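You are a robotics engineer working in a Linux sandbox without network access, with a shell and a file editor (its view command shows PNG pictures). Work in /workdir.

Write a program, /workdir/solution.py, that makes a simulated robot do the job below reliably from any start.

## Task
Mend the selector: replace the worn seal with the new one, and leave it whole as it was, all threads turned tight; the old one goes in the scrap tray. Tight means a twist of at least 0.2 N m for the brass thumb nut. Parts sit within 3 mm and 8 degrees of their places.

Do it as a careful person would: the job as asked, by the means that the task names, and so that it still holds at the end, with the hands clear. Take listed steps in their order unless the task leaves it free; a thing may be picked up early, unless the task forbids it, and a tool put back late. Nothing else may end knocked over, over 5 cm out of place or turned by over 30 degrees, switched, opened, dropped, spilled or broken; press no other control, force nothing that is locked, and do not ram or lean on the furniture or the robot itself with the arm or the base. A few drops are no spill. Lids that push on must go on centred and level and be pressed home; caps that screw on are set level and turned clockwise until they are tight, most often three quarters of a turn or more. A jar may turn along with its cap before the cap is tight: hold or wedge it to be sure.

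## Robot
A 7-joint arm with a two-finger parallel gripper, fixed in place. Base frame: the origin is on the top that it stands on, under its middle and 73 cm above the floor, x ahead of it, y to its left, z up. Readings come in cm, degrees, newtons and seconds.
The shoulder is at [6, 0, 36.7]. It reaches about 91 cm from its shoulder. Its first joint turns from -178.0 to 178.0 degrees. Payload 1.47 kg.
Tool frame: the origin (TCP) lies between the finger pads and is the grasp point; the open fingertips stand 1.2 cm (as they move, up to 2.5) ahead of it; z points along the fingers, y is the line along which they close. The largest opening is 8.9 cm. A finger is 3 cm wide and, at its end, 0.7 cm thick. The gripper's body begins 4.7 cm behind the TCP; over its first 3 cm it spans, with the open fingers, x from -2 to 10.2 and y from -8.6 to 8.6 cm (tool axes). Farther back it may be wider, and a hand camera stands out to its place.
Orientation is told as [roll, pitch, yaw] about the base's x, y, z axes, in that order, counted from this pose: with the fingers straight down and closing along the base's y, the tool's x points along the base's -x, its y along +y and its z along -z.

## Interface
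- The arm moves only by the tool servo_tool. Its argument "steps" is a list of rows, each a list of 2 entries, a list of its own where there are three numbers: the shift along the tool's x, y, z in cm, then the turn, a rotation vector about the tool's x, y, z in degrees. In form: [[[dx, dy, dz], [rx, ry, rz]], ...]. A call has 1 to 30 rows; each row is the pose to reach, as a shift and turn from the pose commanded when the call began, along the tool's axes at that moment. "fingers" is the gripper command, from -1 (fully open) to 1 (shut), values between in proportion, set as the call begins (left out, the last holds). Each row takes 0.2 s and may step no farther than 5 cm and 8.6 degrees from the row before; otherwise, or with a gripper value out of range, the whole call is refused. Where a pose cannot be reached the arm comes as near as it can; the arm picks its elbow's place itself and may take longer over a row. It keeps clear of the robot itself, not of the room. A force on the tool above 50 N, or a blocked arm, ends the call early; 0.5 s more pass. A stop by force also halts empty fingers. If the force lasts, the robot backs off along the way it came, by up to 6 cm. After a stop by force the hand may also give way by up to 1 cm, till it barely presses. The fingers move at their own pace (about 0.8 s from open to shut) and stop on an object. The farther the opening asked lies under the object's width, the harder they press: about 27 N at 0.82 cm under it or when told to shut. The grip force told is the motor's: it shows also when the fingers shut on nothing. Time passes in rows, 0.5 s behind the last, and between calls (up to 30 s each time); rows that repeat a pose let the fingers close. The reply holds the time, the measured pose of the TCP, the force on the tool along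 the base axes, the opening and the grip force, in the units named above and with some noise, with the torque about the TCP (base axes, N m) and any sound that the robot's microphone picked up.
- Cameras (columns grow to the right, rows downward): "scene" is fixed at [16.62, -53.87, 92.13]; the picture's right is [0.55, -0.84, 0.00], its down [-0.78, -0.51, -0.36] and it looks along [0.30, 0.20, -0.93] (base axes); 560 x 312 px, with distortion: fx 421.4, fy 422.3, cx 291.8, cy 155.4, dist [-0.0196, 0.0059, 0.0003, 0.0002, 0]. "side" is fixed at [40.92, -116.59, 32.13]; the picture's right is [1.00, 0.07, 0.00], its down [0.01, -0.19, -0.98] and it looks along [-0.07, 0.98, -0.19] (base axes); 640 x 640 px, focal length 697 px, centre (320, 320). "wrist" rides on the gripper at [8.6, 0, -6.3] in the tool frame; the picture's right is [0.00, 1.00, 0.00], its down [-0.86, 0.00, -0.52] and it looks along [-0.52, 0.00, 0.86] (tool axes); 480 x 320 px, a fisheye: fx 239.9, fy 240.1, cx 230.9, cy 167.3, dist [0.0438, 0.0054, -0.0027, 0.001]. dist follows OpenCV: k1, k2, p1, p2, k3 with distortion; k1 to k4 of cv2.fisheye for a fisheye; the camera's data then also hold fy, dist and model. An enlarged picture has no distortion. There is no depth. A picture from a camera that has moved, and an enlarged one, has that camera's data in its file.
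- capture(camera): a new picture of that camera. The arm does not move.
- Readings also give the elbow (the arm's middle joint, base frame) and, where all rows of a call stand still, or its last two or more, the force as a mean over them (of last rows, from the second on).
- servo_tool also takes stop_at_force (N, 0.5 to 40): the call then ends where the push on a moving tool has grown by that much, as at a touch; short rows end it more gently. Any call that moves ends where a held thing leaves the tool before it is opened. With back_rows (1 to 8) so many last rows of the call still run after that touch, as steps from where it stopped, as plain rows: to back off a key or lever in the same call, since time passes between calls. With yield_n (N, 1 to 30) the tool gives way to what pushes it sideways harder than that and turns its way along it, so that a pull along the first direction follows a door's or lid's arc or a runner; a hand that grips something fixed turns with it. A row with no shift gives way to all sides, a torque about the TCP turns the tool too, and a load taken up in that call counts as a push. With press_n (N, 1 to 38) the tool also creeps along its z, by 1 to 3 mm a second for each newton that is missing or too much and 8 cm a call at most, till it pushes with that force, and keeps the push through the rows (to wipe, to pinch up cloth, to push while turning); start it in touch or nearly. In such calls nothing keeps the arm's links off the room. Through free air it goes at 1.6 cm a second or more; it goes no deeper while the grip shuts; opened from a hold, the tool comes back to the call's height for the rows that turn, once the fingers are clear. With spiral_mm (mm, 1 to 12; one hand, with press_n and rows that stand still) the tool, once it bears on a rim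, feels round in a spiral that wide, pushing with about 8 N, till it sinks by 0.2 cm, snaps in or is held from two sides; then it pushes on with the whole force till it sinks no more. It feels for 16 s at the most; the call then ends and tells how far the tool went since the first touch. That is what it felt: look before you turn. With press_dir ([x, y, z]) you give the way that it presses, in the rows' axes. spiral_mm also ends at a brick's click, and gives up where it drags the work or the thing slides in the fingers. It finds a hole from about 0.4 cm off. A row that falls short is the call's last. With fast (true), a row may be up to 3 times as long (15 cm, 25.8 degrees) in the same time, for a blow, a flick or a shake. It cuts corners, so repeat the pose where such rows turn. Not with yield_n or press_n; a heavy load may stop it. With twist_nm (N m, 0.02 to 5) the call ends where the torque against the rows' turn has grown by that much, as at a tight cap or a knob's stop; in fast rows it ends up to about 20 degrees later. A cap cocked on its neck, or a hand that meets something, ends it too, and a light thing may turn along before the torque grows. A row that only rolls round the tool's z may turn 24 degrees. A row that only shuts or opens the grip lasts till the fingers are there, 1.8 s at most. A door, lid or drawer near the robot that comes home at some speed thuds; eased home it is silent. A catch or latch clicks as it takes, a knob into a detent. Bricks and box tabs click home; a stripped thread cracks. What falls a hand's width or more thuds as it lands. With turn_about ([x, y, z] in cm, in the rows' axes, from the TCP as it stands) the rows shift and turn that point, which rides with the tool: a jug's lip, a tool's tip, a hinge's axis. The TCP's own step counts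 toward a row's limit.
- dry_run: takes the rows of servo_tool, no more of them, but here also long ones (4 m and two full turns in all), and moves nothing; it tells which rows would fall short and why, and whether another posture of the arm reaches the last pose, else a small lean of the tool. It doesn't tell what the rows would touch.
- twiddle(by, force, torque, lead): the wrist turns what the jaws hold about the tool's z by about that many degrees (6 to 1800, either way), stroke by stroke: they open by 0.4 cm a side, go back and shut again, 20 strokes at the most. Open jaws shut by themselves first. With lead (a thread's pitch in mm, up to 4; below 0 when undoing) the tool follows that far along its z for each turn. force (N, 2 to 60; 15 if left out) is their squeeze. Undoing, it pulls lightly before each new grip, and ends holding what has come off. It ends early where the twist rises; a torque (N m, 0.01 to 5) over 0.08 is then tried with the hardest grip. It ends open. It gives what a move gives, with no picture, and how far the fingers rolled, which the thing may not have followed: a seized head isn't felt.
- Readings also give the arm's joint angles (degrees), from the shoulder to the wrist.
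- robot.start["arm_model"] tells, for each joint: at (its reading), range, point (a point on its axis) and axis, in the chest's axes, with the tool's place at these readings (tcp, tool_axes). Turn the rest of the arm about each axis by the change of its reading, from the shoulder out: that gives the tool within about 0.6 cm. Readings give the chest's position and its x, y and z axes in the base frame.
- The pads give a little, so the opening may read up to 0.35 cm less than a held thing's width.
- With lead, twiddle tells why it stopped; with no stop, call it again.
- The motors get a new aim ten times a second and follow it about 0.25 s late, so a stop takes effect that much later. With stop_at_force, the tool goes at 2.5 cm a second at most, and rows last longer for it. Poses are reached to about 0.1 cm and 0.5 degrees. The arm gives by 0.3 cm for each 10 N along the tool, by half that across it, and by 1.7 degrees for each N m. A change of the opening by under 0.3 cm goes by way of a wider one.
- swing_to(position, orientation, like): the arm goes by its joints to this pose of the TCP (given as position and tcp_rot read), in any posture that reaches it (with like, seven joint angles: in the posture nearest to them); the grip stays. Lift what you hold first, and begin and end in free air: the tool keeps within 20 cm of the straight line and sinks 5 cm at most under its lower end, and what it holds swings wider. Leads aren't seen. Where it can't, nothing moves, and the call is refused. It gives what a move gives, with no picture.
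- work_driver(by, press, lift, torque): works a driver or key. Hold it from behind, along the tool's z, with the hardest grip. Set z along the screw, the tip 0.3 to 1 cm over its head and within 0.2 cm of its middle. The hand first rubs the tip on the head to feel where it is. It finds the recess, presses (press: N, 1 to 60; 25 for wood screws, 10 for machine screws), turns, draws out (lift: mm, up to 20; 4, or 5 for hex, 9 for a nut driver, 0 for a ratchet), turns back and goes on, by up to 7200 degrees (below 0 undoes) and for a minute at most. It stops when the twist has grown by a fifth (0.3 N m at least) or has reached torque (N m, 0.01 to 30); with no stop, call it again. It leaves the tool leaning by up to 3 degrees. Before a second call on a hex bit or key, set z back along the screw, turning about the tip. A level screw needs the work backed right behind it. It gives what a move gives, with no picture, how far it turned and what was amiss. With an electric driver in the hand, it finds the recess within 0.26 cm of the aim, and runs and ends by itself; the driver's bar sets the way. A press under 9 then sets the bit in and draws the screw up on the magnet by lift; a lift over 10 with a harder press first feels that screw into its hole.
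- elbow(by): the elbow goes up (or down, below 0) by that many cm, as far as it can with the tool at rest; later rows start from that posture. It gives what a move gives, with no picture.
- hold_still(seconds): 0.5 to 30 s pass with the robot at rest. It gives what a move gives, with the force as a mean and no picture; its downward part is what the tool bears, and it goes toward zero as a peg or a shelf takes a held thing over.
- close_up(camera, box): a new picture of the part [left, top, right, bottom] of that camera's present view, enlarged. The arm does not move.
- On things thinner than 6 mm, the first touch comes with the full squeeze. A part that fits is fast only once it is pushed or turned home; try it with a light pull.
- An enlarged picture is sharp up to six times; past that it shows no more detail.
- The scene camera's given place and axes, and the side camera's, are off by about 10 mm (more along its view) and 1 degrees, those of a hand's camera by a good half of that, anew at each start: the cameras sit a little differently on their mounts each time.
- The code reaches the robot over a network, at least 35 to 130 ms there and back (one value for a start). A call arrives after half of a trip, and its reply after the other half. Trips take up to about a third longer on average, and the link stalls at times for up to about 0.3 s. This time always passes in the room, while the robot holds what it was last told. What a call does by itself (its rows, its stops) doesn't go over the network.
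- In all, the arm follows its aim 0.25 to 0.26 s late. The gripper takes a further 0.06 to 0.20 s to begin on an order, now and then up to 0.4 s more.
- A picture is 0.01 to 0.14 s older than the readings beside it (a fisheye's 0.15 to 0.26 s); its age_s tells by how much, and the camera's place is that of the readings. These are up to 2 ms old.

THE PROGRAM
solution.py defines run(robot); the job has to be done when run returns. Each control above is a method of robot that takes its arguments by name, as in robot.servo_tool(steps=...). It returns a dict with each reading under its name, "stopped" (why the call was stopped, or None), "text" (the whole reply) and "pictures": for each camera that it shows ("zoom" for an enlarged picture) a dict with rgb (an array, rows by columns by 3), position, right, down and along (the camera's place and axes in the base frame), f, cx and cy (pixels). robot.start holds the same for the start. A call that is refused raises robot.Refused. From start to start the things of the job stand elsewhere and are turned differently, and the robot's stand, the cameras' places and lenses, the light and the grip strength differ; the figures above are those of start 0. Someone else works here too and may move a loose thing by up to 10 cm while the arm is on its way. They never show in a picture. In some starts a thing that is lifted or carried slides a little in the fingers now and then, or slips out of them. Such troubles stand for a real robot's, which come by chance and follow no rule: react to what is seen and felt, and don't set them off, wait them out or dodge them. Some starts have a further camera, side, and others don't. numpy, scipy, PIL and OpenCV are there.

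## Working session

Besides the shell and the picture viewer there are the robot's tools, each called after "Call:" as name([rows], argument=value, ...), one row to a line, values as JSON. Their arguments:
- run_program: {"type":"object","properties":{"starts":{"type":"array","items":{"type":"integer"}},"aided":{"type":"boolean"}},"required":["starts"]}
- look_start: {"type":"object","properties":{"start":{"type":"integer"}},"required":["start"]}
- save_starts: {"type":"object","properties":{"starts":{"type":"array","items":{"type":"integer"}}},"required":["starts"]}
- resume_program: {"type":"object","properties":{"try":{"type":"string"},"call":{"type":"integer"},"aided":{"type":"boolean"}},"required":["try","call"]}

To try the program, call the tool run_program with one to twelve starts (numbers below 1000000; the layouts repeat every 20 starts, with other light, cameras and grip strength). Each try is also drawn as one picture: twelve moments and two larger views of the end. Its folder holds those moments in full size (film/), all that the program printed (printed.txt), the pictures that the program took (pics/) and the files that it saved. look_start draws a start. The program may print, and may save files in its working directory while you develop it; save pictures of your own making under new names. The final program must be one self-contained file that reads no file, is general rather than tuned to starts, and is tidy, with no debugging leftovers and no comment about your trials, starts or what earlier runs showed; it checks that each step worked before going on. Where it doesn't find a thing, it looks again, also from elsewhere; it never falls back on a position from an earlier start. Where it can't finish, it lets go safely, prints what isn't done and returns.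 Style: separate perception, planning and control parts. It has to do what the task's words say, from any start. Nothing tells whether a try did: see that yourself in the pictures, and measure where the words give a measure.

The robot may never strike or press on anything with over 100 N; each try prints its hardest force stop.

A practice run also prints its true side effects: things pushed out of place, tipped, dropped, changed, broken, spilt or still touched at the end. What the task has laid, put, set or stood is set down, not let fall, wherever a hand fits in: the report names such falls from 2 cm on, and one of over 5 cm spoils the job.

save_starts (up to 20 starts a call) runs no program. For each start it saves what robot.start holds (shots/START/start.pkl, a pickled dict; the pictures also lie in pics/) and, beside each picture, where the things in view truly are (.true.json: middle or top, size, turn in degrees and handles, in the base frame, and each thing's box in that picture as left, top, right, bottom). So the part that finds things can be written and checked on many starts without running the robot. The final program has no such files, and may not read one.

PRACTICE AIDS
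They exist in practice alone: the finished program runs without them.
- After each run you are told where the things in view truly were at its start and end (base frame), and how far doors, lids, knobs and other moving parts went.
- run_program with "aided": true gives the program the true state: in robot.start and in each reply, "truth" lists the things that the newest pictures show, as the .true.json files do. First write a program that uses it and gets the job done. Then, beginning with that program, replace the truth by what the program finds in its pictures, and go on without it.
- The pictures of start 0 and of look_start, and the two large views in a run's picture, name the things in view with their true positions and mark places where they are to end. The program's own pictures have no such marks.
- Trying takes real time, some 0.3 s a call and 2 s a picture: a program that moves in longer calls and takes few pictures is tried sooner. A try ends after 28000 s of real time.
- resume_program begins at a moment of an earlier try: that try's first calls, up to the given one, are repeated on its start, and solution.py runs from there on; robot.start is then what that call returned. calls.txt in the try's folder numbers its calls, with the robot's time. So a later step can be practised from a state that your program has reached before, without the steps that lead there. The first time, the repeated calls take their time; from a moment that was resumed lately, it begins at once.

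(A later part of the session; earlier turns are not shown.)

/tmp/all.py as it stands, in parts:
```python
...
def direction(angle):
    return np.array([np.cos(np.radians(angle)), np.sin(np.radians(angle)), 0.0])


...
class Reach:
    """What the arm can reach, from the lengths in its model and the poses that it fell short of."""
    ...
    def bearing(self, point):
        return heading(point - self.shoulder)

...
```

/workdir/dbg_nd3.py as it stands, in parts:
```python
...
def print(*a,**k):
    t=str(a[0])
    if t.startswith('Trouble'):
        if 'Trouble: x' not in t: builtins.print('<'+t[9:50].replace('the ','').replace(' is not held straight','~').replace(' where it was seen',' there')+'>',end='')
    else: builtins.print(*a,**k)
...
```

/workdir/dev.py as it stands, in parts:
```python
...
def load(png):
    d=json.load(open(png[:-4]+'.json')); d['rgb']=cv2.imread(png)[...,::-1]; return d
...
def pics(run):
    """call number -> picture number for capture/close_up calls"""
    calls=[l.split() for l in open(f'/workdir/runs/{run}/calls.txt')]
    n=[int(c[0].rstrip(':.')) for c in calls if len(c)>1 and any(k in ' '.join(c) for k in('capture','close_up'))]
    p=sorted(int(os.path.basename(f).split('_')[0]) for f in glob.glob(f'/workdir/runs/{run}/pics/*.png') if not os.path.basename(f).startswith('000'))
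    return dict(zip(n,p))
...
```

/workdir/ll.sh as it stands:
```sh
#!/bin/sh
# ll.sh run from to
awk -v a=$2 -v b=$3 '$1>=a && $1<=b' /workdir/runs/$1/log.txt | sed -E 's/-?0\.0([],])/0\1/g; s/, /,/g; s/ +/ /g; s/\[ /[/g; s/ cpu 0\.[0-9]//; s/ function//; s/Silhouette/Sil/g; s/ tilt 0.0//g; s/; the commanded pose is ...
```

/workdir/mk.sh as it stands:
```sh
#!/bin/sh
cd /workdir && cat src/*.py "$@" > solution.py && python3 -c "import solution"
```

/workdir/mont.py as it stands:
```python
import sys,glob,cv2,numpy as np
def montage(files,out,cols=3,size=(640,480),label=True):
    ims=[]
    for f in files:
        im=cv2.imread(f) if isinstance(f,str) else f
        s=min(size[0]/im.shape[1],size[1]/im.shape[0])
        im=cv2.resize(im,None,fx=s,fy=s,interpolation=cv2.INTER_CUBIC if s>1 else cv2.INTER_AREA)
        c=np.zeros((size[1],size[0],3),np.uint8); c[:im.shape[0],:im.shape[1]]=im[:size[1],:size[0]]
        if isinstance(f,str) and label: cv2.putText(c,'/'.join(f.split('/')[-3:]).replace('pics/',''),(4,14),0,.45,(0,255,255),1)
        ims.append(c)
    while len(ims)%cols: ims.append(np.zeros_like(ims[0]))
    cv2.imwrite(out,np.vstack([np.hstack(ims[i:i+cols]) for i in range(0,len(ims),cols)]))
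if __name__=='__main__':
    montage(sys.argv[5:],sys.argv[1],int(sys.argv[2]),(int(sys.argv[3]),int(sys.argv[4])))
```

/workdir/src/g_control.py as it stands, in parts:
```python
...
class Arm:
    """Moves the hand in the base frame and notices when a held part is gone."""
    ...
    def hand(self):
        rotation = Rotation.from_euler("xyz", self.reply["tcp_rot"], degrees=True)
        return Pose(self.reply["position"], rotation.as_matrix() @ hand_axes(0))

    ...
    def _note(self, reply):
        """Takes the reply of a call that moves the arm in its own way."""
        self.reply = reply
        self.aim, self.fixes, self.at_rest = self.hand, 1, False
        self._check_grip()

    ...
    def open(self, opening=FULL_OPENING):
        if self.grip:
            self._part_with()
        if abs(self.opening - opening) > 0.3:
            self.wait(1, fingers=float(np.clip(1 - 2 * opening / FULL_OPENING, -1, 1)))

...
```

Call:
run_program(starts=[104,105,106,107,108,109,110,111,112,113,114,115])

```text
start 104: the program ran to its end; ended at 1043 s after 609 calls; force stops 0; side effects: none; picture: runs/068_start104/film.png
truly, at the start (base frame, cm): new seal middle [47.7, -28.4, 0.6], turned -164.0 degrees; stator head middle [44.9, -35.7, 8.0], turned -45.0 degrees; brass thumb nut middle [40.8, -31.6, 8.1], turned -45.0 degrees; brass thumb nut middle [49.0, -39.8, 8.1], turned -45.0 degrees; scrap tray top [55.8, -47.8, 0.4], turned 47.0 degrees; leaflet middle [55.3, -11.0, 13.3], turned -36.0 degrees; scrap tray middle [55.8, -47.8, 1.4], turned 47.0 degrees
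truly, at the end (base frame, cm): new seal middle [44.9, -35.8, 5.9], turned -45.0 degrees; stator head middle [44.9, -35.8, 8.0], turned -45.0 degrees; brass thumb nut middle [40.8, -31.6, 8.1], turned 57.0 degrees; brass thumb nut middle [49.0, -39.8, 8.1], turned 93.0 degrees; worn seal middle [55.8, -47.9, 1.0], turned -46.0 degrees; scrap tray top [55.8, -47.9, 0.4], turned 47.0 degrees; scrap tray middle [55.8, -47.9, 1.4], turned 47.0 degrees; leaflet middle [55.3, -11.0, 13.3], turned -36.0 degrees

start 105: the program ran to its end; ended at 1081 s after 612 calls; force stops 0; side effects: none; picture: runs/068_start105/film.png
truly, at the start (base frame, cm): new seal middle [42.5, -25.0, 0.6], turned 174.0 degrees; stator head middle [52.0, -35.7, 8.0], turned -45.0 degrees; brass thumb nut middle [47.9, -31.6, 8.1], turned -45.0 degrees; brass thumb nut middle [56.1, -39.8, 8.1], turned -45.0 degrees; worn seal middle [52.0, -35.7, 5.9], turned -45.0 degrees; scrap tray top [66.5, -54.1, 0.4], turned -41.0 degrees; leaflet middle [69.4, -12.8, 13.3], turned -39.0 degrees
truly, at the end (base frame, cm): new seal middle [52.0, -35.7, 5.9], turned 135.0 degrees; stator head middle [52.0, -35.8, 8.0], turned -45.0 degrees; brass thumb nut middle [47.9, -31.6, 8.1], turned 72.0 degrees; brass thumb nut middle [56.1, -39.8, 8.1], turned 71.0 degrees; worn seal middle [65.1, -52.6, 1.0], turned -39.0 degrees; scrap tray top [66.5, -54.1, 0.4], turned -41.0 degrees; scrap tray middle [66.5, -54.1, 1.4], turned -41.0 degrees; leaflet middle [69.4, -12.8, 13.3], turned -39.0 degrees

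start 106: the program ran to its end; ended at 1083 s after 623 calls; force stops 0; side effects: none; picture: runs/068_start106/film.png
truly, at the start (base frame, cm): new seal middle [24.9, -21.8, 0.6], turned 58.0 degrees; stator head middle [41.4, -25.1, 8.0], turned -45.0 degrees; brass thumb nut middle [37.3, -21.0, 8.1], turned -45.0 degrees; brass thumb nut middle [45.5, -29.2, 8.1], turned -45.0 degrees; worn seal middle [41.4, -25.1, 5.9], turned -45.0 degrees; scrap tray top [58.7, -36.2, 0.4], turned -55.0 degrees; leaflet middle [56.7, -8.3, 13.3], turned -48.0 degrees; reagent tube middle [20.9, 26.5, 3.2], turned -45.0 degrees; reagent tube middle [18.0, 23.7, 3.2], turned -45.0 degrees; pipette tip middle [15.2, 20.9, 3.0], turned -45.0 degrees; filter cartridge middle [23.7, 29.3, 3.5], turned -45.0 degrees; filter cartridge middle [26.5, 32.2, 3.5], turned -45.0 degrees; pipette tip middle [12.4, 18.0, 3.0], turned -45.0 degrees
truly, at the end (base frame, cm): new seal middle [41.4, -25.1, 5.9], turned 135.0 degrees; stator head middle [41.3, -25.1, 8.0], turned -45.0 degrees; brass thumb nut middle [37.3, -21.0, 8.1], turned 73.0 degrees; brass thumb nut middle [45.5, -29.2, 8.1], turned 76.0 degrees; worn seal middle [58.7, -36.3, 1.0], turned -4.0 degrees; scrap tray top [58.7, -36.3, 0.4], turned -55.0 degrees; scrap tray middle [58.7, -36.3, 1.4], turned -55.0 degrees; leaflet middle [56.7, -8.3, 13.3], turned -48.0 degrees

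start 107: the program ran to its end; ended at 1083 s after 637 calls; force stops 0; side effects: none; picture: runs/068_start107/film.png
truly, at the start (base frame, cm): new seal middle [27.3, -27.9, 0.6], turned -76.0 degrees; stator head middle [52.0, -35.7, 8.0], turned -45.0 degrees; brass thumb nut middle [47.9, -31.6, 8.1], turned -45.0 degrees; brass thumb nut middle [56.1, -39.8, 8.1], turned -45.0 degrees; worn seal middle [52.0, -35.7, 5.9], turned -45.0 degrees; scrap tray top [65.1, -56.7, 0.4], turned -62.0 degrees
truly, at the end (base frame, cm): new seal middle [52.0, -35.7, 5.9], turned -45.0 degrees; stator head middle [52.0, -35.7, 8.0], turned -46.0 degrees; brass thumb nut middle [47.9, -31.6, 8.1], turned 80.0 degrees; brass thumb nut middle [56.1, -39.8, 8.1], turned 76.0 degrees; worn seal middle [65.2, -56.6, 1.0], turned -27.0 degrees; scrap tray top [65.1, -56.8, 0.4], turned -62.0 degrees; scrap tray middle [65.1, -56.8, 1.4], turned -62.0 degrees; leaflet middle [73.1, -22.2, 13.3], turned -34.0 degrees

start 108: the program ran to its end; ended at 1013 s after 590 calls; force stops 0; side effects: none; picture: runs/068_start108/film.png
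truly, at the start (base frame, cm): new seal middle [4.4, -42.4, 0.6], turned -92.0 degrees; stator head middle [11.5, -42.0, 8.0], turned -90.0 degrees; brass thumb nut middle [11.5, -36.2, 8.1], turned -90.0 degrees; brass thumb nut middle [11.5, -47.8, 8.1], turned -90.0 degrees; worn seal middle [11.5, -42.0, 5.9], turned -90.0 degrees; scrap tray top [2.4, -60.9, 0.4], turned -87.0 degrees; leaflet middle [43.4, -48.5, 13.3], turned -103.0 degrees; scrap tray middle [2.4, -60.9, 1.4], turned -87.0 degrees
truly, at the end (base frame, cm): new seal middle [11.5, -42.0, 5.9], turned -90.0 degrees; stator head middle [11.5, -41.9, 8.0], turned -90.0 degrees; brass thumb nut middle [11.5, -36.2, 8.1], turned 28.0 degrees; brass thumb nut middle [11.5, -47.8, 8.0], turned 6.0 degrees; worn seal middle [2.4, -61.0, 1.0], turned -135.0 degrees; scrap tray top [2.4, -60.9, 0.4], turned -87.0 degrees; scrap tray middle [2.4, -60.9, 1.4], turned -87.0 degrees; leaflet middle [43.4, -48.5, 13.3], turned -103.0 degrees

start 109: the program ran to its end; ended at 1040 s after 626 calls; force stops 0; side effects: none; picture: runs/068_start109/film.png
truly, at the start (base frame, cm): new seal middle [35.2, -48.0, 0.6], turned 88.0 degrees; stator head middle [41.4, -32.2, 8.0], turned -45.0 degrees; brass thumb nut middle [37.3, -28.1, 8.1], turned -45.0 degrees; brass thumb nut middle [45.5, -36.3, 8.1], turned -45.0 degrees; worn seal middle [41.4, -32.2, 5.9], turned -45.0 degrees; scrap tray top [61.1, -46.9, 0.4], turned -47.0 degrees
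truly, at the end (base frame, cm): new seal middle [41.4, -32.2, 5.9], turned 135.0 degrees; stator head middle [41.3, -32.2, 8.0], turned -46.0 degrees; brass thumb nut middle [37.3, -28.1, 8.1], turned 43.0 degrees; brass thumb nut middle [45.5, -36.3, 8.1], turned 69.0 degrees; worn seal middle [61.0, -46.7, 1.0], turned -21.0 degrees; scrap tray top [61.1, -46.9, 0.4], turned -47.0 degrees; scrap tray middle [61.1, -46.9, 1.4], turned -47.0 degrees; leaflet middle [63.7, -18.0, 13.3], turned -29.0 degrees
Trouble: the stator head is not where it was seen.

start 110: the program ran to its end; ended at 986 s after 587 calls; force stops 0; side effects: none; picture: runs/068_start110/film.png
truly, at the start (base frame, cm): new seal middle [41.0, -35.2, 0.6], turned -133.0 degrees; stator head middle [44.9, -28.6, 8.0], turned -45.0 degrees; brass thumb nut middle [40.8, -24.5, 8.1], turned -45.0 degrees; brass thumb nut middle [49.0, -32.7, 8.1], turned -45.0 degrees; worn seal middle [44.9, -28.6, 5.9], turned -45.0 degrees; scrap tray top [67.5, -36.1, 0.4], turned -49.0 degrees; leaflet middle [56.5, -5.9, 13.3], turned -47.0 degrees
truly, at the end (base frame, cm): new seal middle [44.9, -28.7, 5.9], turned -45.0 degrees; stator head middle [44.9, -28.7, 8.0], turned -46.0 degrees; brass thumb nut middle [40.8, -24.5, 8.1], turned 74.0 degrees; brass thumb nut middle [49.0, -32.7, 8.0], turned 52.0 degrees; worn seal middle [66.8, -35.3, 1.0], turned 1.0 degrees; scrap tray top [67.5, -36.1, 0.4], turned -49.0 degrees; scrap tray middle [67.5, -36.1, 1.4], turned -49.0 degrees; leaflet middle [56.5, -5.9, 13.3], turned -47.0 degrees

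start 111: the program ran to its end; ended at 1104 s after 656 calls; force stops 0; side effects: none; picture: runs/068_start111/film.png
truly, at the start (base frame, cm): new seal middle [47.8, 45.6, 0.6], turned 89.0 degrees; stator head middle [35.7, 52.0, 8.0], turned 45.0 degrees; brass thumb nut middle [31.6, 47.9, 8.1], turned 45.0 degrees; brass thumb nut middle [39.8, 56.1, 8.1], turned 45.0 degrees; worn seal middle [35.7, 52.0, 5.9], turned 45.0 degrees; scrap tray top [50.6, 64.9, 0.4], turned -34.0 degrees
truly, at the end (base frame, cm): new seal middle [35.7, 52.0, 5.9], turned 44.0 degrees; stator head middle [35.7, 52.0, 8.0], turned 44.0 degrees; brass thumb nut middle [31.6, 47.9, 8.1], turned 172.0 degrees; brass thumb nut middle [39.8, 56.1, 8.0], turned 77.0 degrees; worn seal middle [50.5, 64.8, 1.0], turned 49.0 degrees; scrap tray top [50.6, 64.9, 0.4], turned -34.0 degrees; scrap tray middle [50.6, 64.9, 1.4], turned -34.0 degrees; leaflet middle [17.3, 69.7, 13.3], turned 52.0 degrees
Trouble: the far nut slipped out of the fingers.
Trouble: the far nut slipped out of the fingers.
Trouble: the far nut is not held straight.

start 112: the program ran to its end; ended at 1254 s after 745 calls; force stops 0; side effects: none; picture: runs/068_start112/film.png
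truly, at the start (base frame, cm): new seal middle [16.3, -25.8, 0.6], turned -172.0 degrees; stator head middle [34.3, -25.1, 8.0], turned -45.0 degrees; brass thumb nut middle [30.2, -21.0, 8.1], turned -45.0 degrees; brass thumb nut middle [38.4, -29.2, 8.1], turned -45.0 degrees; worn seal middle [34.3, -25.1, 5.9], turned -45.0 degrees; scrap tray top [45.0, -38.9, 0.4], turned 75.0 degrees; scrap tray middle [45.0, -38.9, 1.4], turned 75.0 degrees
truly, at the end (base frame, cm): new seal middle [34.3, -25.1, 5.9], turned 135.0 degrees; stator head middle [34.3, -25.2, 8.0], turned -45.0 degrees; brass thumb nut middle [30.2, -21.0, 8.1], turned -85.0 degrees; brass thumb nut middle [38.4, -29.2, 8.1], turned 63.0 degrees; worn seal middle [45.1, -39.0, 1.0], turned -49.0 degrees; scrap tray top [45.0, -38.9, 0.4], turned 75.0 degrees; scrap tray middle [45.0, -38.9, 1.4], turned 75.0 degrees; leaflet middle [59.2, -3.3, 13.3], turned -55.0 degrees
Trouble: the near nut slipped out of the fingers.
Trouble: the new seal is not held straight.

start 113: the program ran to its end; ended at 1359 s after 720 calls; force stops 0; side effects: none; picture: runs/068_start113/film.png
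truly, at the start (base frame, cm): new seal middle [42.5, -39.5, 0.6], turned 74.0 degrees; stator head middle [44.9, -28.6, 8.0], turned -45.0 degrees; brass thumb nut middle [40.8, -24.5, 8.1], turned -45.0 degrees; brass thumb nut middle [49.0, -32.7, 8.1], turned -45.0 degrees; worn seal middle [44.9, -28.6, 5.9], turned -45.0 degrees; scrap tray top [53.8, -42.4, 0.4], turned 40.0 degrees; leaflet middle [71.0, -10.9, 13.3], turned -25.0 degrees; reagent tube middle [24.4, 23.0, 3.2], turned -45.0 degrees; reagent tube middle [21.6, 20.2, 3.2], turned -45.0 degrees; pipette tip middle [18.7, 17.3, 3.0], turned -45.0 degrees; filter cartridge middle [27.2, 25.8, 3.5], turned -45.0 degrees; filter cartridge middle [30.1, 28.6, 3.5], turned -45.0 degrees; pipette tip middle [15.9, 14.5, 3.0], turned -45.0 degrees
truly, at the end (base frame, cm): new seal middle [44.9, -28.6, 5.9], turned 135.0 degrees; stator head middle [44.9, -28.7, 8.0], turned -46.0 degrees; brass thumb nut middle [40.8, -24.5, 8.1], turned 55.0 degrees; brass thumb nut middle [49.0, -32.7, 8.1], turned 76.0 degrees; worn seal middle [53.9, -42.5, 1.0], turned -40.0 degrees; scrap tray top [53.8, -42.4, 0.4], turned 40.0 degrees; scrap tray middle [53.8, -42.4, 1.4], turned 40.0 degrees; leaflet middle [71.0, -10.9, 13.3], turned -25.0 degrees
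Trouble: the new seal is not where it was seen.

start 114: the program ran to its end; ended at 1003 s after 605 calls; force stops 0; side effects: none; picture: runs/068_start114/film.png
truly, at the start (base frame, cm): new seal middle [33.2, -24.4, 0.6], turned 48.0 degrees; stator head middle [44.9, -28.6, 8.0], turned -45.0 degrees; brass thumb nut middle [40.8, -24.5, 8.1], turned -45.0 degrees; brass thumb nut middle [49.0, -32.7, 8.1], turned -45.0 degrees; worn seal middle [44.9, -28.6, 5.9], turned -45.0 degrees; scrap tray top [54.1, -42.0, 0.4], turned 31.0 degrees; scrap tray middle [54.1, -42.0, 1.4], turned 31.0 degrees
truly, at the end (base frame, cm): new seal middle [44.9, -28.6, 5.9], turned 135.0 degrees; stator head middle [44.8, -28.6, 8.0], turned 135.0 degrees; brass thumb nut middle [40.8, -24.5, 8.1], turned 105.0 degrees; brass thumb nut middle [49.0, -32.7, 8.1], turned 72.0 degrees; worn seal middle [54.2, -41.9, 1.0], turned -31.0 degrees; scrap tray top [54.1, -42.0, 0.4], turned 31.0 degrees; scrap tray middle [54.1, -42.0, 1.4], turned 31.0 degrees; leaflet middle [73.0, -11.5, 13.3], turned -40.0 degrees
Trouble: the stator head slipped out of the fingers.

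start 115: the program ran to its end; ended at 1313 s after 772 calls; force stops 0; side effects: none; picture: runs/068_start115/film.png
truly, at the start (base frame, cm): new seal middle [60.6, -22.8, 0.6], turned 1.0 degrees; stator head middle [52.0, -35.7, 8.0], turned -45.0 degrees; brass thumb nut middle [47.9, -31.6, 8.1], turned -45.0 degrees; brass thumb nut middle [56.1, -39.8, 8.1], turned -45.0 degrees; worn seal middle [52.0, -35.7, 5.9], turned -45.0 degrees; scrap tray top [67.2, -43.9, 0.4], turned -141.0 degrees
truly, at the end (base frame, cm): new seal middle [52.0, -35.7, 5.9], turned -45.0 degrees; stator head middle [52.0, -35.8, 8.0], turned -45.0 degrees; brass thumb nut middle [47.9, -31.6, 8.1], turned 54.0 degrees; brass thumb nut middle [56.1, -39.8, 8.0], turned 48.0 degrees; worn seal middle [67.4, -44.0, 1.0], turned -32.0 degrees; scrap tray top [67.2, -43.9, 0.4], turned -141.0 degrees; scrap tray middle [67.2, -43.9, 1.4], turned -141.0 degrees; leaflet middle [74.2, -12.4, 13.3], turned -44.0 degrees
Trouble: the near nut slipped out of the fingers.
Trouble: the near nut is not held straight.
Trouble: the near nut is not held straight.
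Trouble: the near nut slipped out of the fingers.
Trouble: the near nut is not held straight.
Trouble: the near nut is not held straight.
```

```bash
cd /workdir && cp solution.py v/good_6d3e3c70.py && cp -r src v/src_6d3e3c70; python3 -c "
from dev import *
P=pics('068_start114'); N=[(k,v) for k,v in P.items() if 215<k<385]; print(N)
montage([glob.glob(f'runs/068_start114/pics/{n:03d}_*.png')[0] for k,n in N],'pics/m.png',9,(200,200))
P=pics('068_start113'); N=[(k,v) for k,v in P.items() if 280<k<440]; print(N)
montage([glob.glob(f'runs/068_start113/pics/{n:03d}_*.png')[0] for k,n in N],'pics/m2.png',8,(240,200))"
```

```text
[(221, 259), (223, 261), (226, 265), (233, 272), (236, 275), (239, 279), (242, 282), (247, 287), (251, 291), (253, 293), (261, 302), (262, 303), (265, 306), (268, 310), (271, 313), (274, 316), (279, 321), (283, 325), (285, 328), (289, 332), (290, 333), (298, 342), (301, 345), (304, 348), (307, 351), (312, 356), (316, 361), (318, 363), (322, 367), (325, 370), (332, 377), (335, 381), (338, 384), (341, 387), (346, 392), (350, 396), (352, 398), (357, 404), (364, 411), (367, 414), (370, 417), (373, 421), (378, 426), (382, 430), (384, 432)]
[(282, 324), (285, 327), (288, 330), (293, 335), (297, 340), (299, 342), (303, 346), (304, 347), (312, 355), (315, 359), (318, 362), (321, 365), (326, 370), (331, 375), (332, 376), (335, 379), (338, 383), (343, 388), (347, 392), (349, 394), (353, 398), (360, 406), (363, 409), (366, 412), (369, 415), (374, 420), (378, 424), (380, 426), (385, 432), (392, 439), (395, 442), (398, 446), (401, 449), (406, 454), (410, 458), (412, 460), (417, 465)]
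```

View /workdir/pics/m.png

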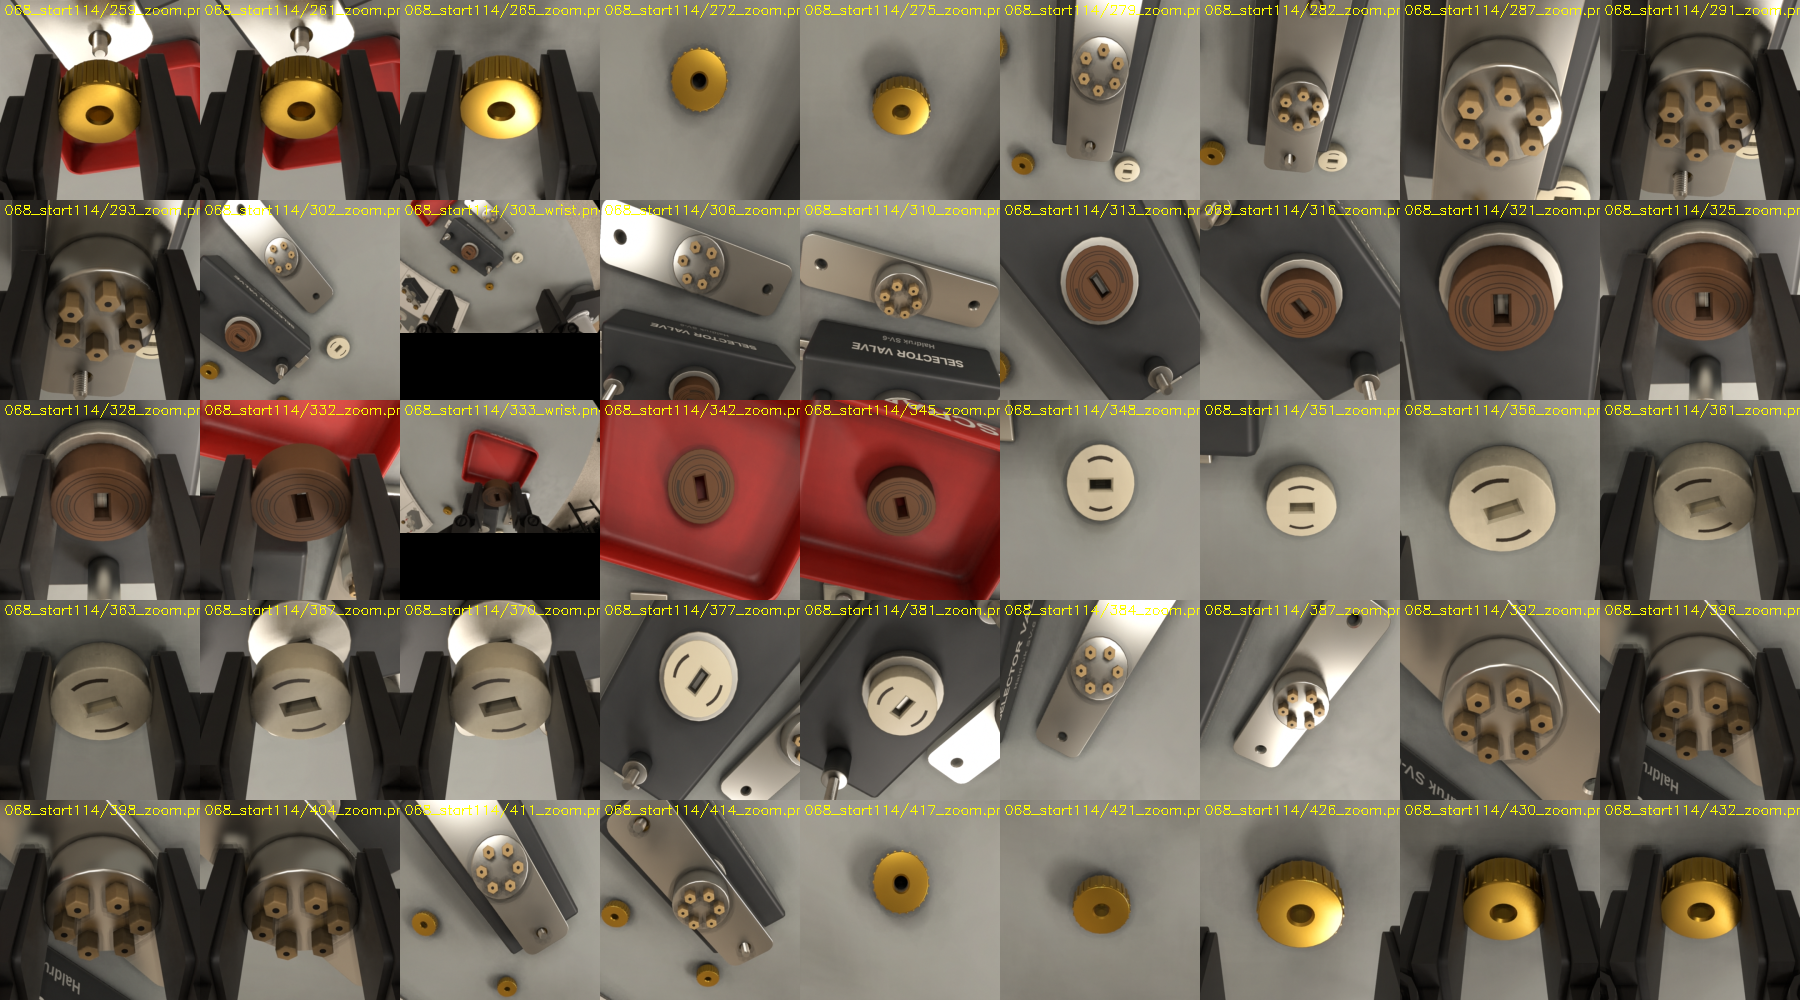

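View /workdir/pics/m2.png

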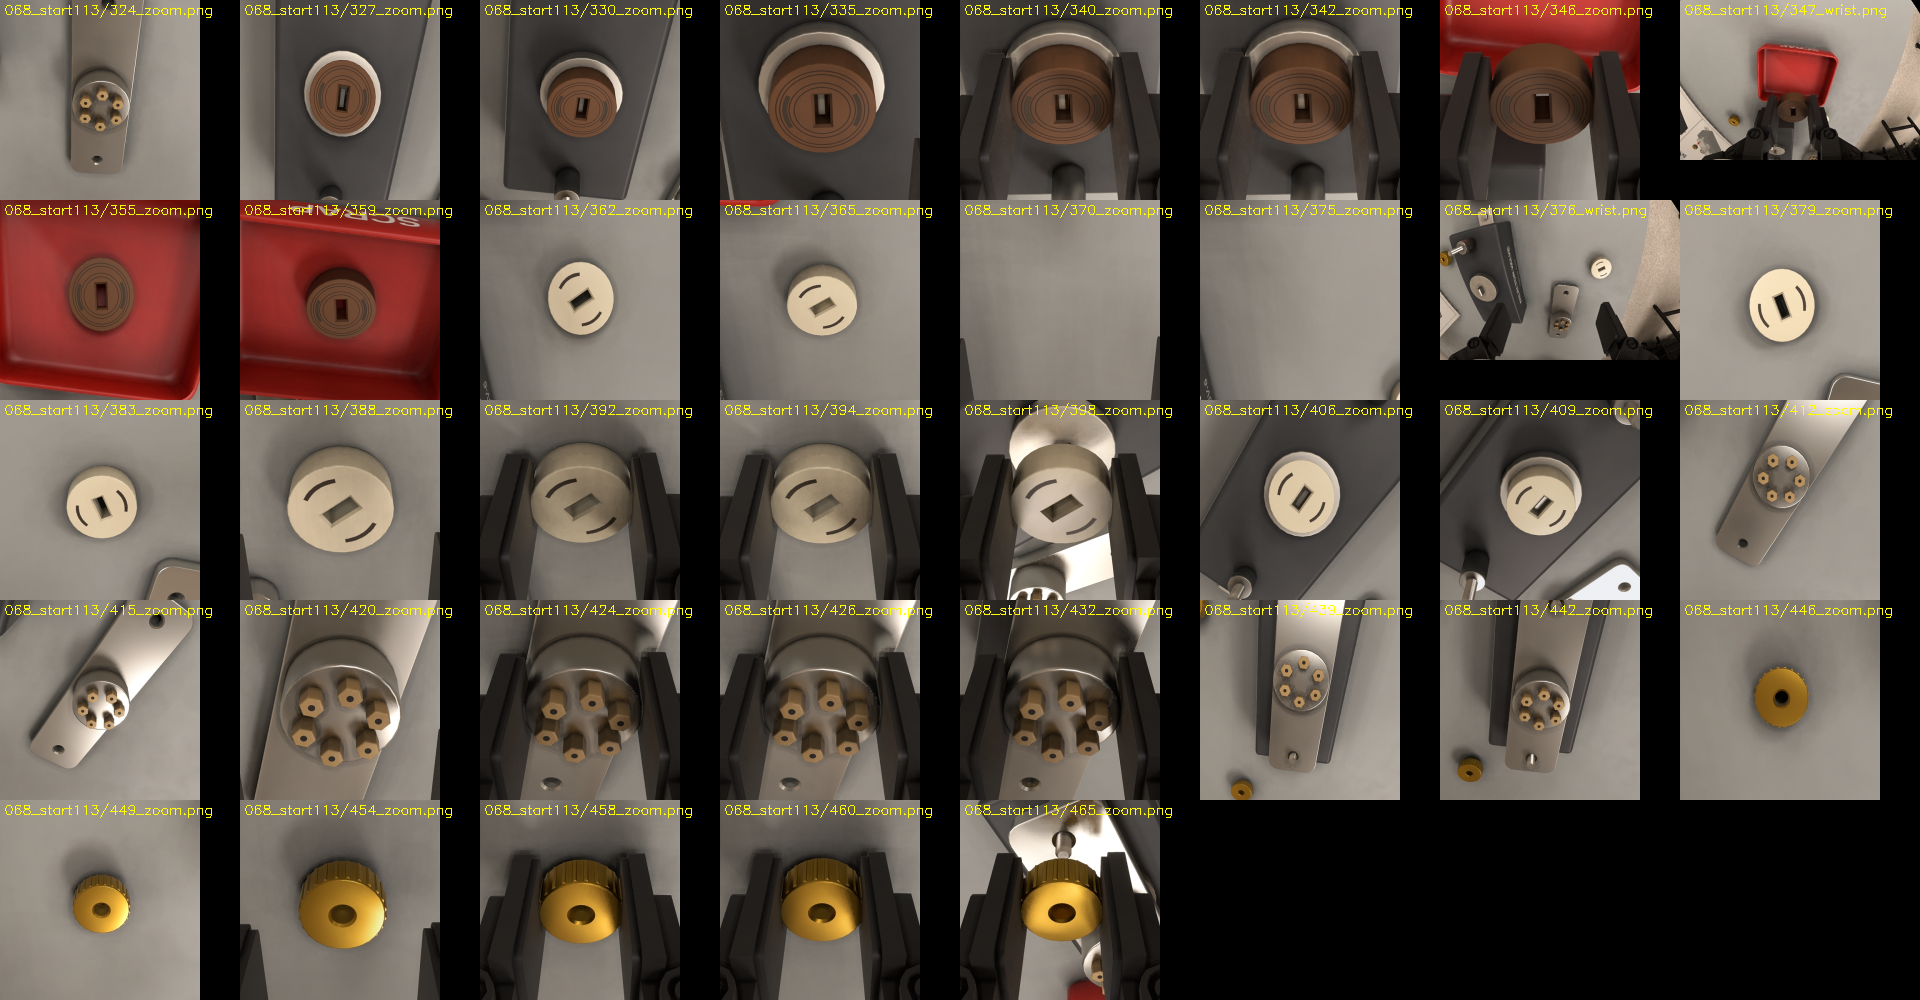

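```bash
cd /workdir && python3 -c "
from dev import *
P=pics('068_start113'); N=[(k,v) for k,v in P.items() if k<150]; print(N)
montage([glob.glob(f'runs/068_start113/pics/{n:03d}_*.png')[0] for k,n in N],'pics/m2.png',8,(240,180))"; awk '{if($2-p>6.5) print $1,$2-p,$4; p=$2}' runs/068_start113/calls.txt | tr '\n' ';'
```

```text
[(1, 1), (9, 11), (12, 15), (15, 19), (20, 26), (25, 33), (30, 39), (35, 46), (40, 52), (45, 59), (46, 60), (51, 67), (56, 73), (57, 74), (62, 81), (63, 82), (68, 88), (73, 94), (143, 173), (145, 176), (148, 179)]
146 8.4 servo_tool;237 8.4 servo_tool;269 8.2 servo_tool;382 7.1 servo_tool;414 6.8 servo_tool;498 6.8 servo_tool;569 11.2 servo_tool;580 11.9 servo_tool;606 10.4 servo_tool;617 10.8 servo_tool;643 10.8 servo_tool;654 10.8 servo_tool;680 10.3 servo_tool;691 11.1 servo_tool;702 7 servo_tool;
```

View /workdir/pics/m2.png

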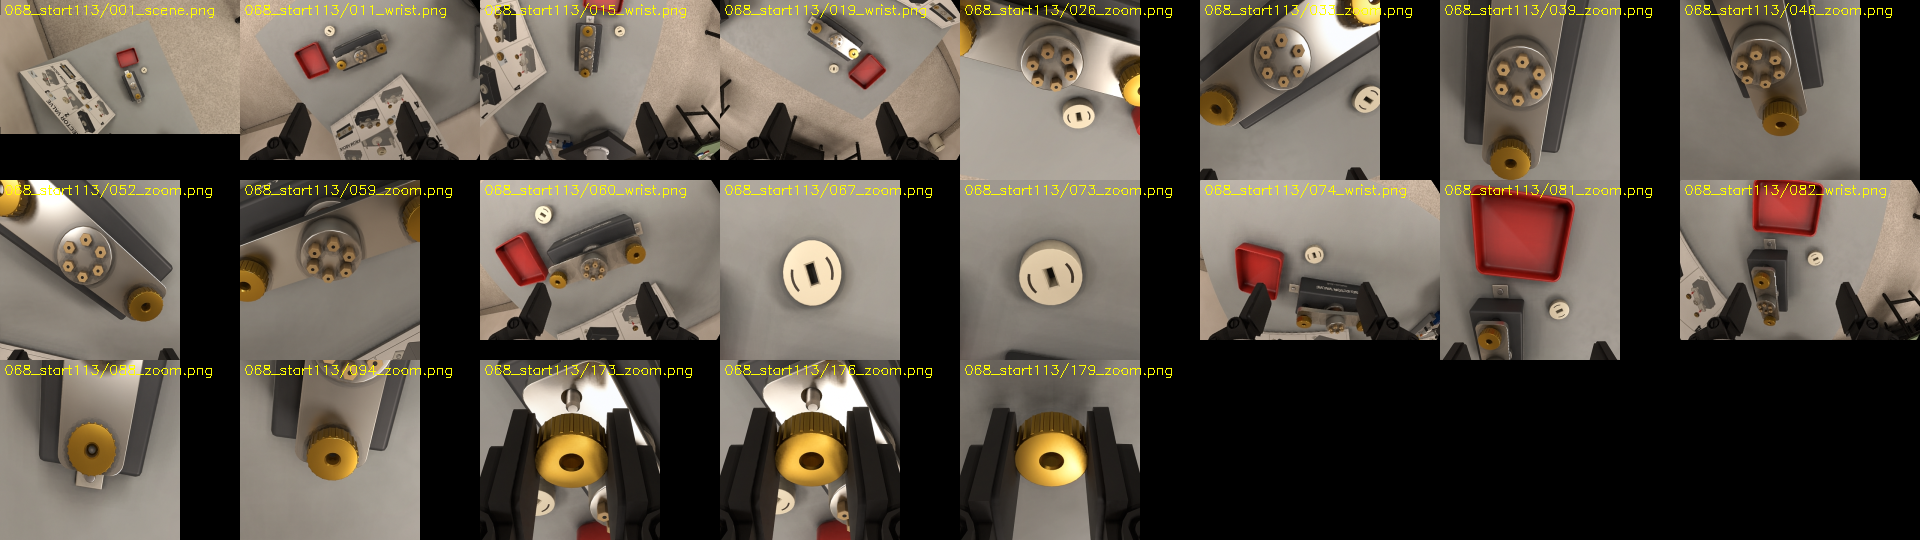

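```bash
cd /workdir && sed -n 1,32p runs/068_start113/calls.txt | awk '{printf "%s %s; ",$2,$4}'; echo; awk '{print $4}' runs/068_start113/calls.txt | sort | uniq -c; grep -n "elbow\|swing" runs/068_start113/calls.txt | awk '{printf "%s %s;",$1,$4}'; echo; for d in runs/068_* runs/066_*; do echo -n "$(basename $d | cut -c10-):$(grep -c elbow $d/calls.txt)/$(grep -c swing $d/calls.txt) "; done; ./mk.sh dbg_log.py
```

```text
0.1 capture; 0.8 servo_tool; 2.6 elbow; 8.0 servo_tool; 8.9 servo_tool; 12.3 swing_to; 17.3 servo_tool; 18.8 hold_still; 18.9 capture; 23.0 servo_tool; 24.6 hold_still; 24.6 capture; 28.8 servo_tool; 30.4 hold_still; 30.4 capture; 34.8 servo_tool; 38.1 swing_to; 41.7 servo_tool; 43.2 hold_still; 43.3 close_up; 47.1 servo_tool; 50.4 swing_to; 53.1 servo_tool; 54.7 hold_still; 54.7 close_up; 57.9 servo_tool; 61.4 swing_to; 63.5 servo_tool; 65.1 hold_still; 65.2 close_up; 67.6 servo_tool; 71.0 swing_to; 
     11 capture
     78 close_up
      2 elbow
    117 hold_still
    500 servo_tool
     12 swing_to
3:3 elbow;6:6 swing_to;17:17 swing_to;22:22 swing_to;27:27 swing_to;32:32 swing_to;37:37 swing_to;42:42 swing_to;48:48 swing_to;53:53 swing_to;59:59 swing_to;65:65 swing_to;70:70 swing_to;247:247 elbow;
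104:0/0 105:0/0 106:1/0 107:0/0 108:0/0 109:1/0 110:0/0 111:0/0 112:1/0 113:2/12 114:0/0 115:6/1 100:2/0 101:1/0 102:0/0 103:0/0 92:1/0 93:2/0 94:0/0 95:2/0 96:3/1 97:0/1 98:0/0 99:0/0 
```

Call:
run_program(starts=[113])

```text
start 113: the program ran to its end; ended at 1316 s after 710 calls; force stops 0; side effects: none; picture: runs/069_start113/film.png
truly, at the start (base frame, cm): new seal middle [42.5, -39.5, 0.6], turned 74.0 degrees; stator head middle [44.9, -28.6, 8.0], turned -45.0 degrees; brass thumb nut middle [40.8, -24.5, 8.1], turned -45.0 degrees; brass thumb nut middle [49.0, -32.7, 8.1], turned -45.0 degrees; worn seal middle [44.9, -28.6, 5.9], turned -45.0 degrees; scrap tray top [53.8, -42.4, 0.4], turned 40.0 degrees; leaflet middle [71.0, -10.9, 13.3], turned -25.0 degrees; reagent tube middle [24.4, 23.0, 3.2], turned -45.0 degrees; reagent tube middle [21.6, 20.2, 3.2], turned -45.0 degrees; pipette tip middle [18.7, 17.3, 3.0], turned -45.0 degrees; filter cartridge middle [27.2, 25.8, 3.5], turned -45.0 degrees; filter cartridge middle [30.1, 28.6, 3.5], turned -45.0 degrees; pipette tip middle [15.9, 14.5, 3.0], turned -45.0 degrees
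truly, at the end (base frame, cm): new seal middle [44.9, -28.6, 5.9], turned 135.0 degrees; stator head middle [44.9, -28.7, 8.0], turned -46.0 degrees; brass thumb nut middle [40.8, -24.5, 8.1], turned 48.0 degrees; brass thumb nut middle [49.0, -32.7, 8.1], turned 69.0 degrees; worn seal middle [53.9, -42.4, 1.0], turned -40.0 degrees; scrap tray top [53.8, -42.4, 0.4], turned 40.0 degrees; scrap tray middle [53.8, -42.4, 1.4], turned 40.0 degrees; leaflet middle [71.0, -10.9, 13.3], turned -25.0 degrees
Trouble: the stator head is not where it was seen.
```

```bash
cd /workdir && python3 depth.py 069_start113; ./ll.sh 069_start113 1 80 400 | grep -E ' \. (servo|swing|elbow)' | sed -E 's/ F \[.*j7/ j7/; s/\{.*\}//; s/servo [0-9]+ \[[^]]*\]/servo/' | cut -c1-130 | sed -n '1,16p;36,48p'; python3 -c "
import pickle
for s in range(20):
    st=pickle.load(open(f'shots/{s}/start.pkl','rb')); print(s,st['position'],st['joint angles'])
print(st['arm_model']['range'])"
```

```text
069_start113 depth ['30 (0.99, 58 px/cm)', '4 (0.95, 53 px/cm)'] grip 20.0 0.25 0.23 0.21* 0.25 0.23 0.21* 0.25 0.23 0.21* 0.25 0.23 0.21*
 2 0.8 . servo p [46.28,-0.6,32.07] j7 135.2 J [87,61,-113,126,54,89] E 53
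 3 2.6 . elbow 0  p [46.29,-0.65,32.0] j7 170.7 ['out of reach,approached as far as the arm can: row 1'] J [140,15,-144,131,10,62]
 4 7.9 . servo p [53.61,-0.76,36.37] j7 7.4 J [133,0,-134,111,0,69] E 66
 5 8.9 . servo p [54.0,-0.7,36.68] j7 0.6 J [132,-1,-133,110,-1,70] E 66
 6 12.3 . swing 0  p [54.0,-0.74,36.73] j7 0.7 J [132,-1,-132,109,-1,70] E 66
 7 17.3 . servo p [43.96,-30.88,31.89] j7 121.8 J [111,-5,-149,113,-3,62] E 66
 10 22.8 . servo p [44.2,-30.87,32.01] j7 3.5 J [102,-6,-139,113,-4,63] E 65
 13 28.6 . servo p [44.18,-30.95,31.95] j7 -116.3 J [96,-6,-134,113,-5,63] E 66
 16 34.6 . servo p [43.38,-30.21,36.87] j7 0.9 J [90,-1,-128,109,-1,70] E 66
 17 37.8 . swing 0  p [43.37,-30.24,36.85] j7 0.9 J [89,-1,-128,109,-1,70] E 66
 18 41.3 . servo p [44.44,-28.86,14.95] j7 -75.0 J [92,-30,-128,124,-36,43] E 61
 21 46.7 . servo p [44.41,-28.78,36.81] j7 0.3 J [86,0,-122,110,0,69] E 66
 22 49.9 . swing 0  p [44.4,-28.78,36.83] j7 0.2 J [86,0,-122,110,0,69] E 66
 23 52.7 . servo p [37.49,-30.25,12.83] j7 -34.3 J [86,-23,-132,134,-31,34] E 62
 26 57.5 . servo p [40.72,-33.5,36.87] j7 1.0 J [74,-2,-118,109,-1,70] E 66
 27 60.6 . swing 0  p [40.71,-33.52,36.81] j7 0.1 J [112,-1,-156,110,0,69] E 66
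 71 134.8 . servo  p [40.92,-24.52,10.29] j7 142.0 J [-29,18,-6,138,4,24] E 63
 72 137.9 . servo p [40.84,-24.65,10.38] j7 -115.4 J [-87,28,48,135,-41,32] E 61
 73 139.3 . servo p [40.84,-24.66,10.38] j7 -115.4 J [-87,28,48,135,-41,32] E 61
 74 140.0 . servo p [40.84,-24.65,10.38] j7 -115.3 J [-87,28,48,135,-41,32] E 61
 75 141.2 . servo  p [40.73,-24.55,10.34] j7 -115.3 J [-87,28,48,136,-41,32] E 61
 76 144.3 . servo p [40.79,-24.57,10.26] j7 141.3 J [-28,18,-6,138,5,24] E 63
 78 146.1 . servo p [40.8,-24.57,10.28] j7 141.1 J [-28,18,-6,138,5,24] E 63
 79 147.3 . servo  p [40.8,-24.55,10.28] j7 141.1 J [-28,18,-6,138,5,24] E 63
 80 150.5 . servo p [40.8,-24.54,10.36] j7 -115.0 J [-86,28,48,136,-41,32] E 61
0 [12.03, -51.04, 37.25] [-80.4, 7.1, -3.1, 100.9, 0.4, 72.1, 96.4]
1 [39.82, 23.16, 35.85] [45.7, -12.7, -10.4, 124.9, -2.5, 67.6, -143.5]
2 [25.16, -37.67, 31.62] [-66.5, -8.1, 3.3, 127.7, 0.5, 60.4, 116.5]
3 [8.42, -47.86, 33.71] [-87.0, 1.5, -0.1, 113.5, 0.0, 65.0, 92.9]
4 [46.72, -20.52, 36.21] [-34.9, -3.8, 8.0, 115.4, 0.6, 68.4, 152.8]
5 [7.82, -44.07, 35.37] [-90.2, -6.4, 2.4, 119.5, 0.3, 66.9, 92.1]
6 [44.89, -11.39, 37.53] [-101.7, -46.8, 63.1, 120.4, 40.6, 86.4, 128.7]
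7 [44.99, -15.67, 34.17] [-64.1, -12.9, 39.3, 125.0, 9.0, 65.4, 150.7]
8 [-20.85, -41.54, 34.69] [-120.8, 4.0, -2.2, 108.8, 0.2, 67.1, 56.9]
9 [48.06, 0.21, 31.0] [-91.7, 44.6, 107.2, 125.6, -43.8, 75.8, -144.9]
10 [15.86, -32.27, 29.46] [-78.8, -23.9, 5.4, 145.7, 2.6, 58.2, 104.8]
11 [35.81, 38.68, 30.7] [46.8, 4.7, 5.7, 114.8, -0.5, 60.5, -127.3]
12 [46.21, -2.02, 27.35] [79.4, -39.3, -73.5, 133.1, -41.4, 66.5, -150.3]
13 [18.98, -33.63, 32.92] [-75.4, -21.2, 5.9, 137.6, 2.3, 63.6, 109.1]
14 [8.15, -35.62, 35.84] [-92.9, -23.2, 5.5, 134.3, 2.3, 68.8, 91.3]
15 [45.26, -9.84, 30.95] [-102.8, -54.1, 69.7, 127.8, 50.0, 82.1, 125.6]
16 [33.69, -32.06, 32.57] [-53.4, -8.5, 4.0, 126.4, 0.7, 62.1, 130.2]
17 [45.14, -10.24, 27.38] [-104.0, -54.4, 74.2, 131.0, 53.3, 77.6, 124.0]
18 [46.21, 2.45, 29.53] [72.5, -25.4, -63.5, 132.6, -25.7, 61.9, -155.7]
19 [45.8, -6.73, 30.59] [-97.8, -53.4, 70.0, 128.4, 49.8, 81.1, 130.4]
[[-175.0, 175.0], [-116.0, 118.0], [-175.0, 175.0], [-3.0, 181.0], [-175.0, 175.0], [-95.0, 178.0], [-175.0, 175.0]]
```

```bash
cd /workdir && ./ll.sh 069_start113 28 70 400 | grep -E ' \. (swing|elbow)' | sed -E 's/ F \[.*j7/ j7/; s/\{.*\}//' | cut -c1-130; cat > dbg_t.py <<'E'

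def run(robot):
    reach=Reach(dict(robot.start,arm_model=MODEL)); arm=Arm(robot,reach)
    J=lambda:[round(x) for x in arm.reply['joint angles']]
    print('start',J())
    b=reach.bearing(arm.aim.p)
    for r,j2 in ((54,10),(60,20)):
        try:
            h=reach.hand(reach.shoulder+r*direction(b))
            arm._note(robot.swing_to(position=h.p.tolist(),orientation=arm.reply['tcp_rot'],like=[b,j2,0,100,0,70,0])); print(r,J(),arm.reply['text'][:200].split('time')[0])
        except robot.Refused as e: print(r,e)
E
python3 -c "
import pickle
print('MODEL =',pickle.load(open('shots/0/start.pkl','rb'))['arm_model'])" >> dbg_t.py; ./mk.sh dbg_t.py
```

```text
 32 70.3 . swing 0  p [44.3,-28.77,36.79] j7 0.5 J [103,-1,-139,109,-1,70] E 66
 37 81.1 . swing 0  p [44.15,-29.38,36.71] j7 0.7 J [96,-1,-133,110,-1,70] E 66
 42 92.1 . swing 0  p [47.89,-23.38,36.55] j7 0.3 J [62,0,-90,111,0,68] E 66
 49 100.4 . elbow 0  p [44.5,-28.95,15.05] j7 113.6 ['out of reach,approached as far as the arm can: row 1'] J [-21,19,-16,126,9,3
```

Call:
resume_program(try="069_start113", call=5)

```text
start 113: the program ran to its end; ended at 13 s after 2 calls; force stops 0; side effects: none; picture: runs/070_start113/film.png
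truly, at the start (base frame, cm): new seal middle [42.5, -39.5, 0.6], turned 74.0 degrees; stator head middle [44.9, -28.6, 8.0], turned -45.0 degrees; brass thumb nut middle [40.8, -24.5, 8.1], turned -45.0 degrees; brass thumb nut middle [49.0, -32.7, 8.1], turned -45.0 degrees; worn seal middle [44.9, -28.6, 5.9], turned -45.0 degrees; scrap tray top [53.8, -42.4, 0.4], turned 40.0 degrees; leaflet middle [71.0, -10.9, 13.3], turned -25.0 degrees; reagent tube middle [24.4, 23.0, 3.2], turned -45.0 degrees; reagent tube middle [21.6, 20.2, 3.2], turned -45.0 degrees; pipette tip middle [18.7, 17.3, 3.0], turned -45.0 degrees; filter cartridge middle [27.2, 25.8, 3.5], turned -45.0 degrees; filter cartridge middle [30.1, 28.6, 3.5], turned -45.0 degrees; pipette tip middle [15.9, 14.5, 3.0], turned -45.0 degrees
truly, at the end (base frame, cm): new seal middle [42.5, -39.5, 0.6], turned 74.0 degrees; stator head middle [44.9, -28.6, 8.0], turned -45.0 degrees; brass thumb nut middle [40.8, -24.5, 8.1], turned -45.0 degrees; brass thumb nut middle [49.0, -32.7, 8.1], turned -45.0 degrees; worn seal middle [44.9, -28.6, 5.9], turned -45.0 degrees; scrap tray top [53.8, -42.4, 0.4], turned 40.0 degrees; leaflet middle [71.0, -10.9, 13.3], turned -25.0 degrees
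start [132, -1, -133, 110, -1, 70, 1]
54 [-1, 12, 0, 95, 0, 72, 0] 
60 [-1, 25, 0, 77, 0, 78, 0]
```

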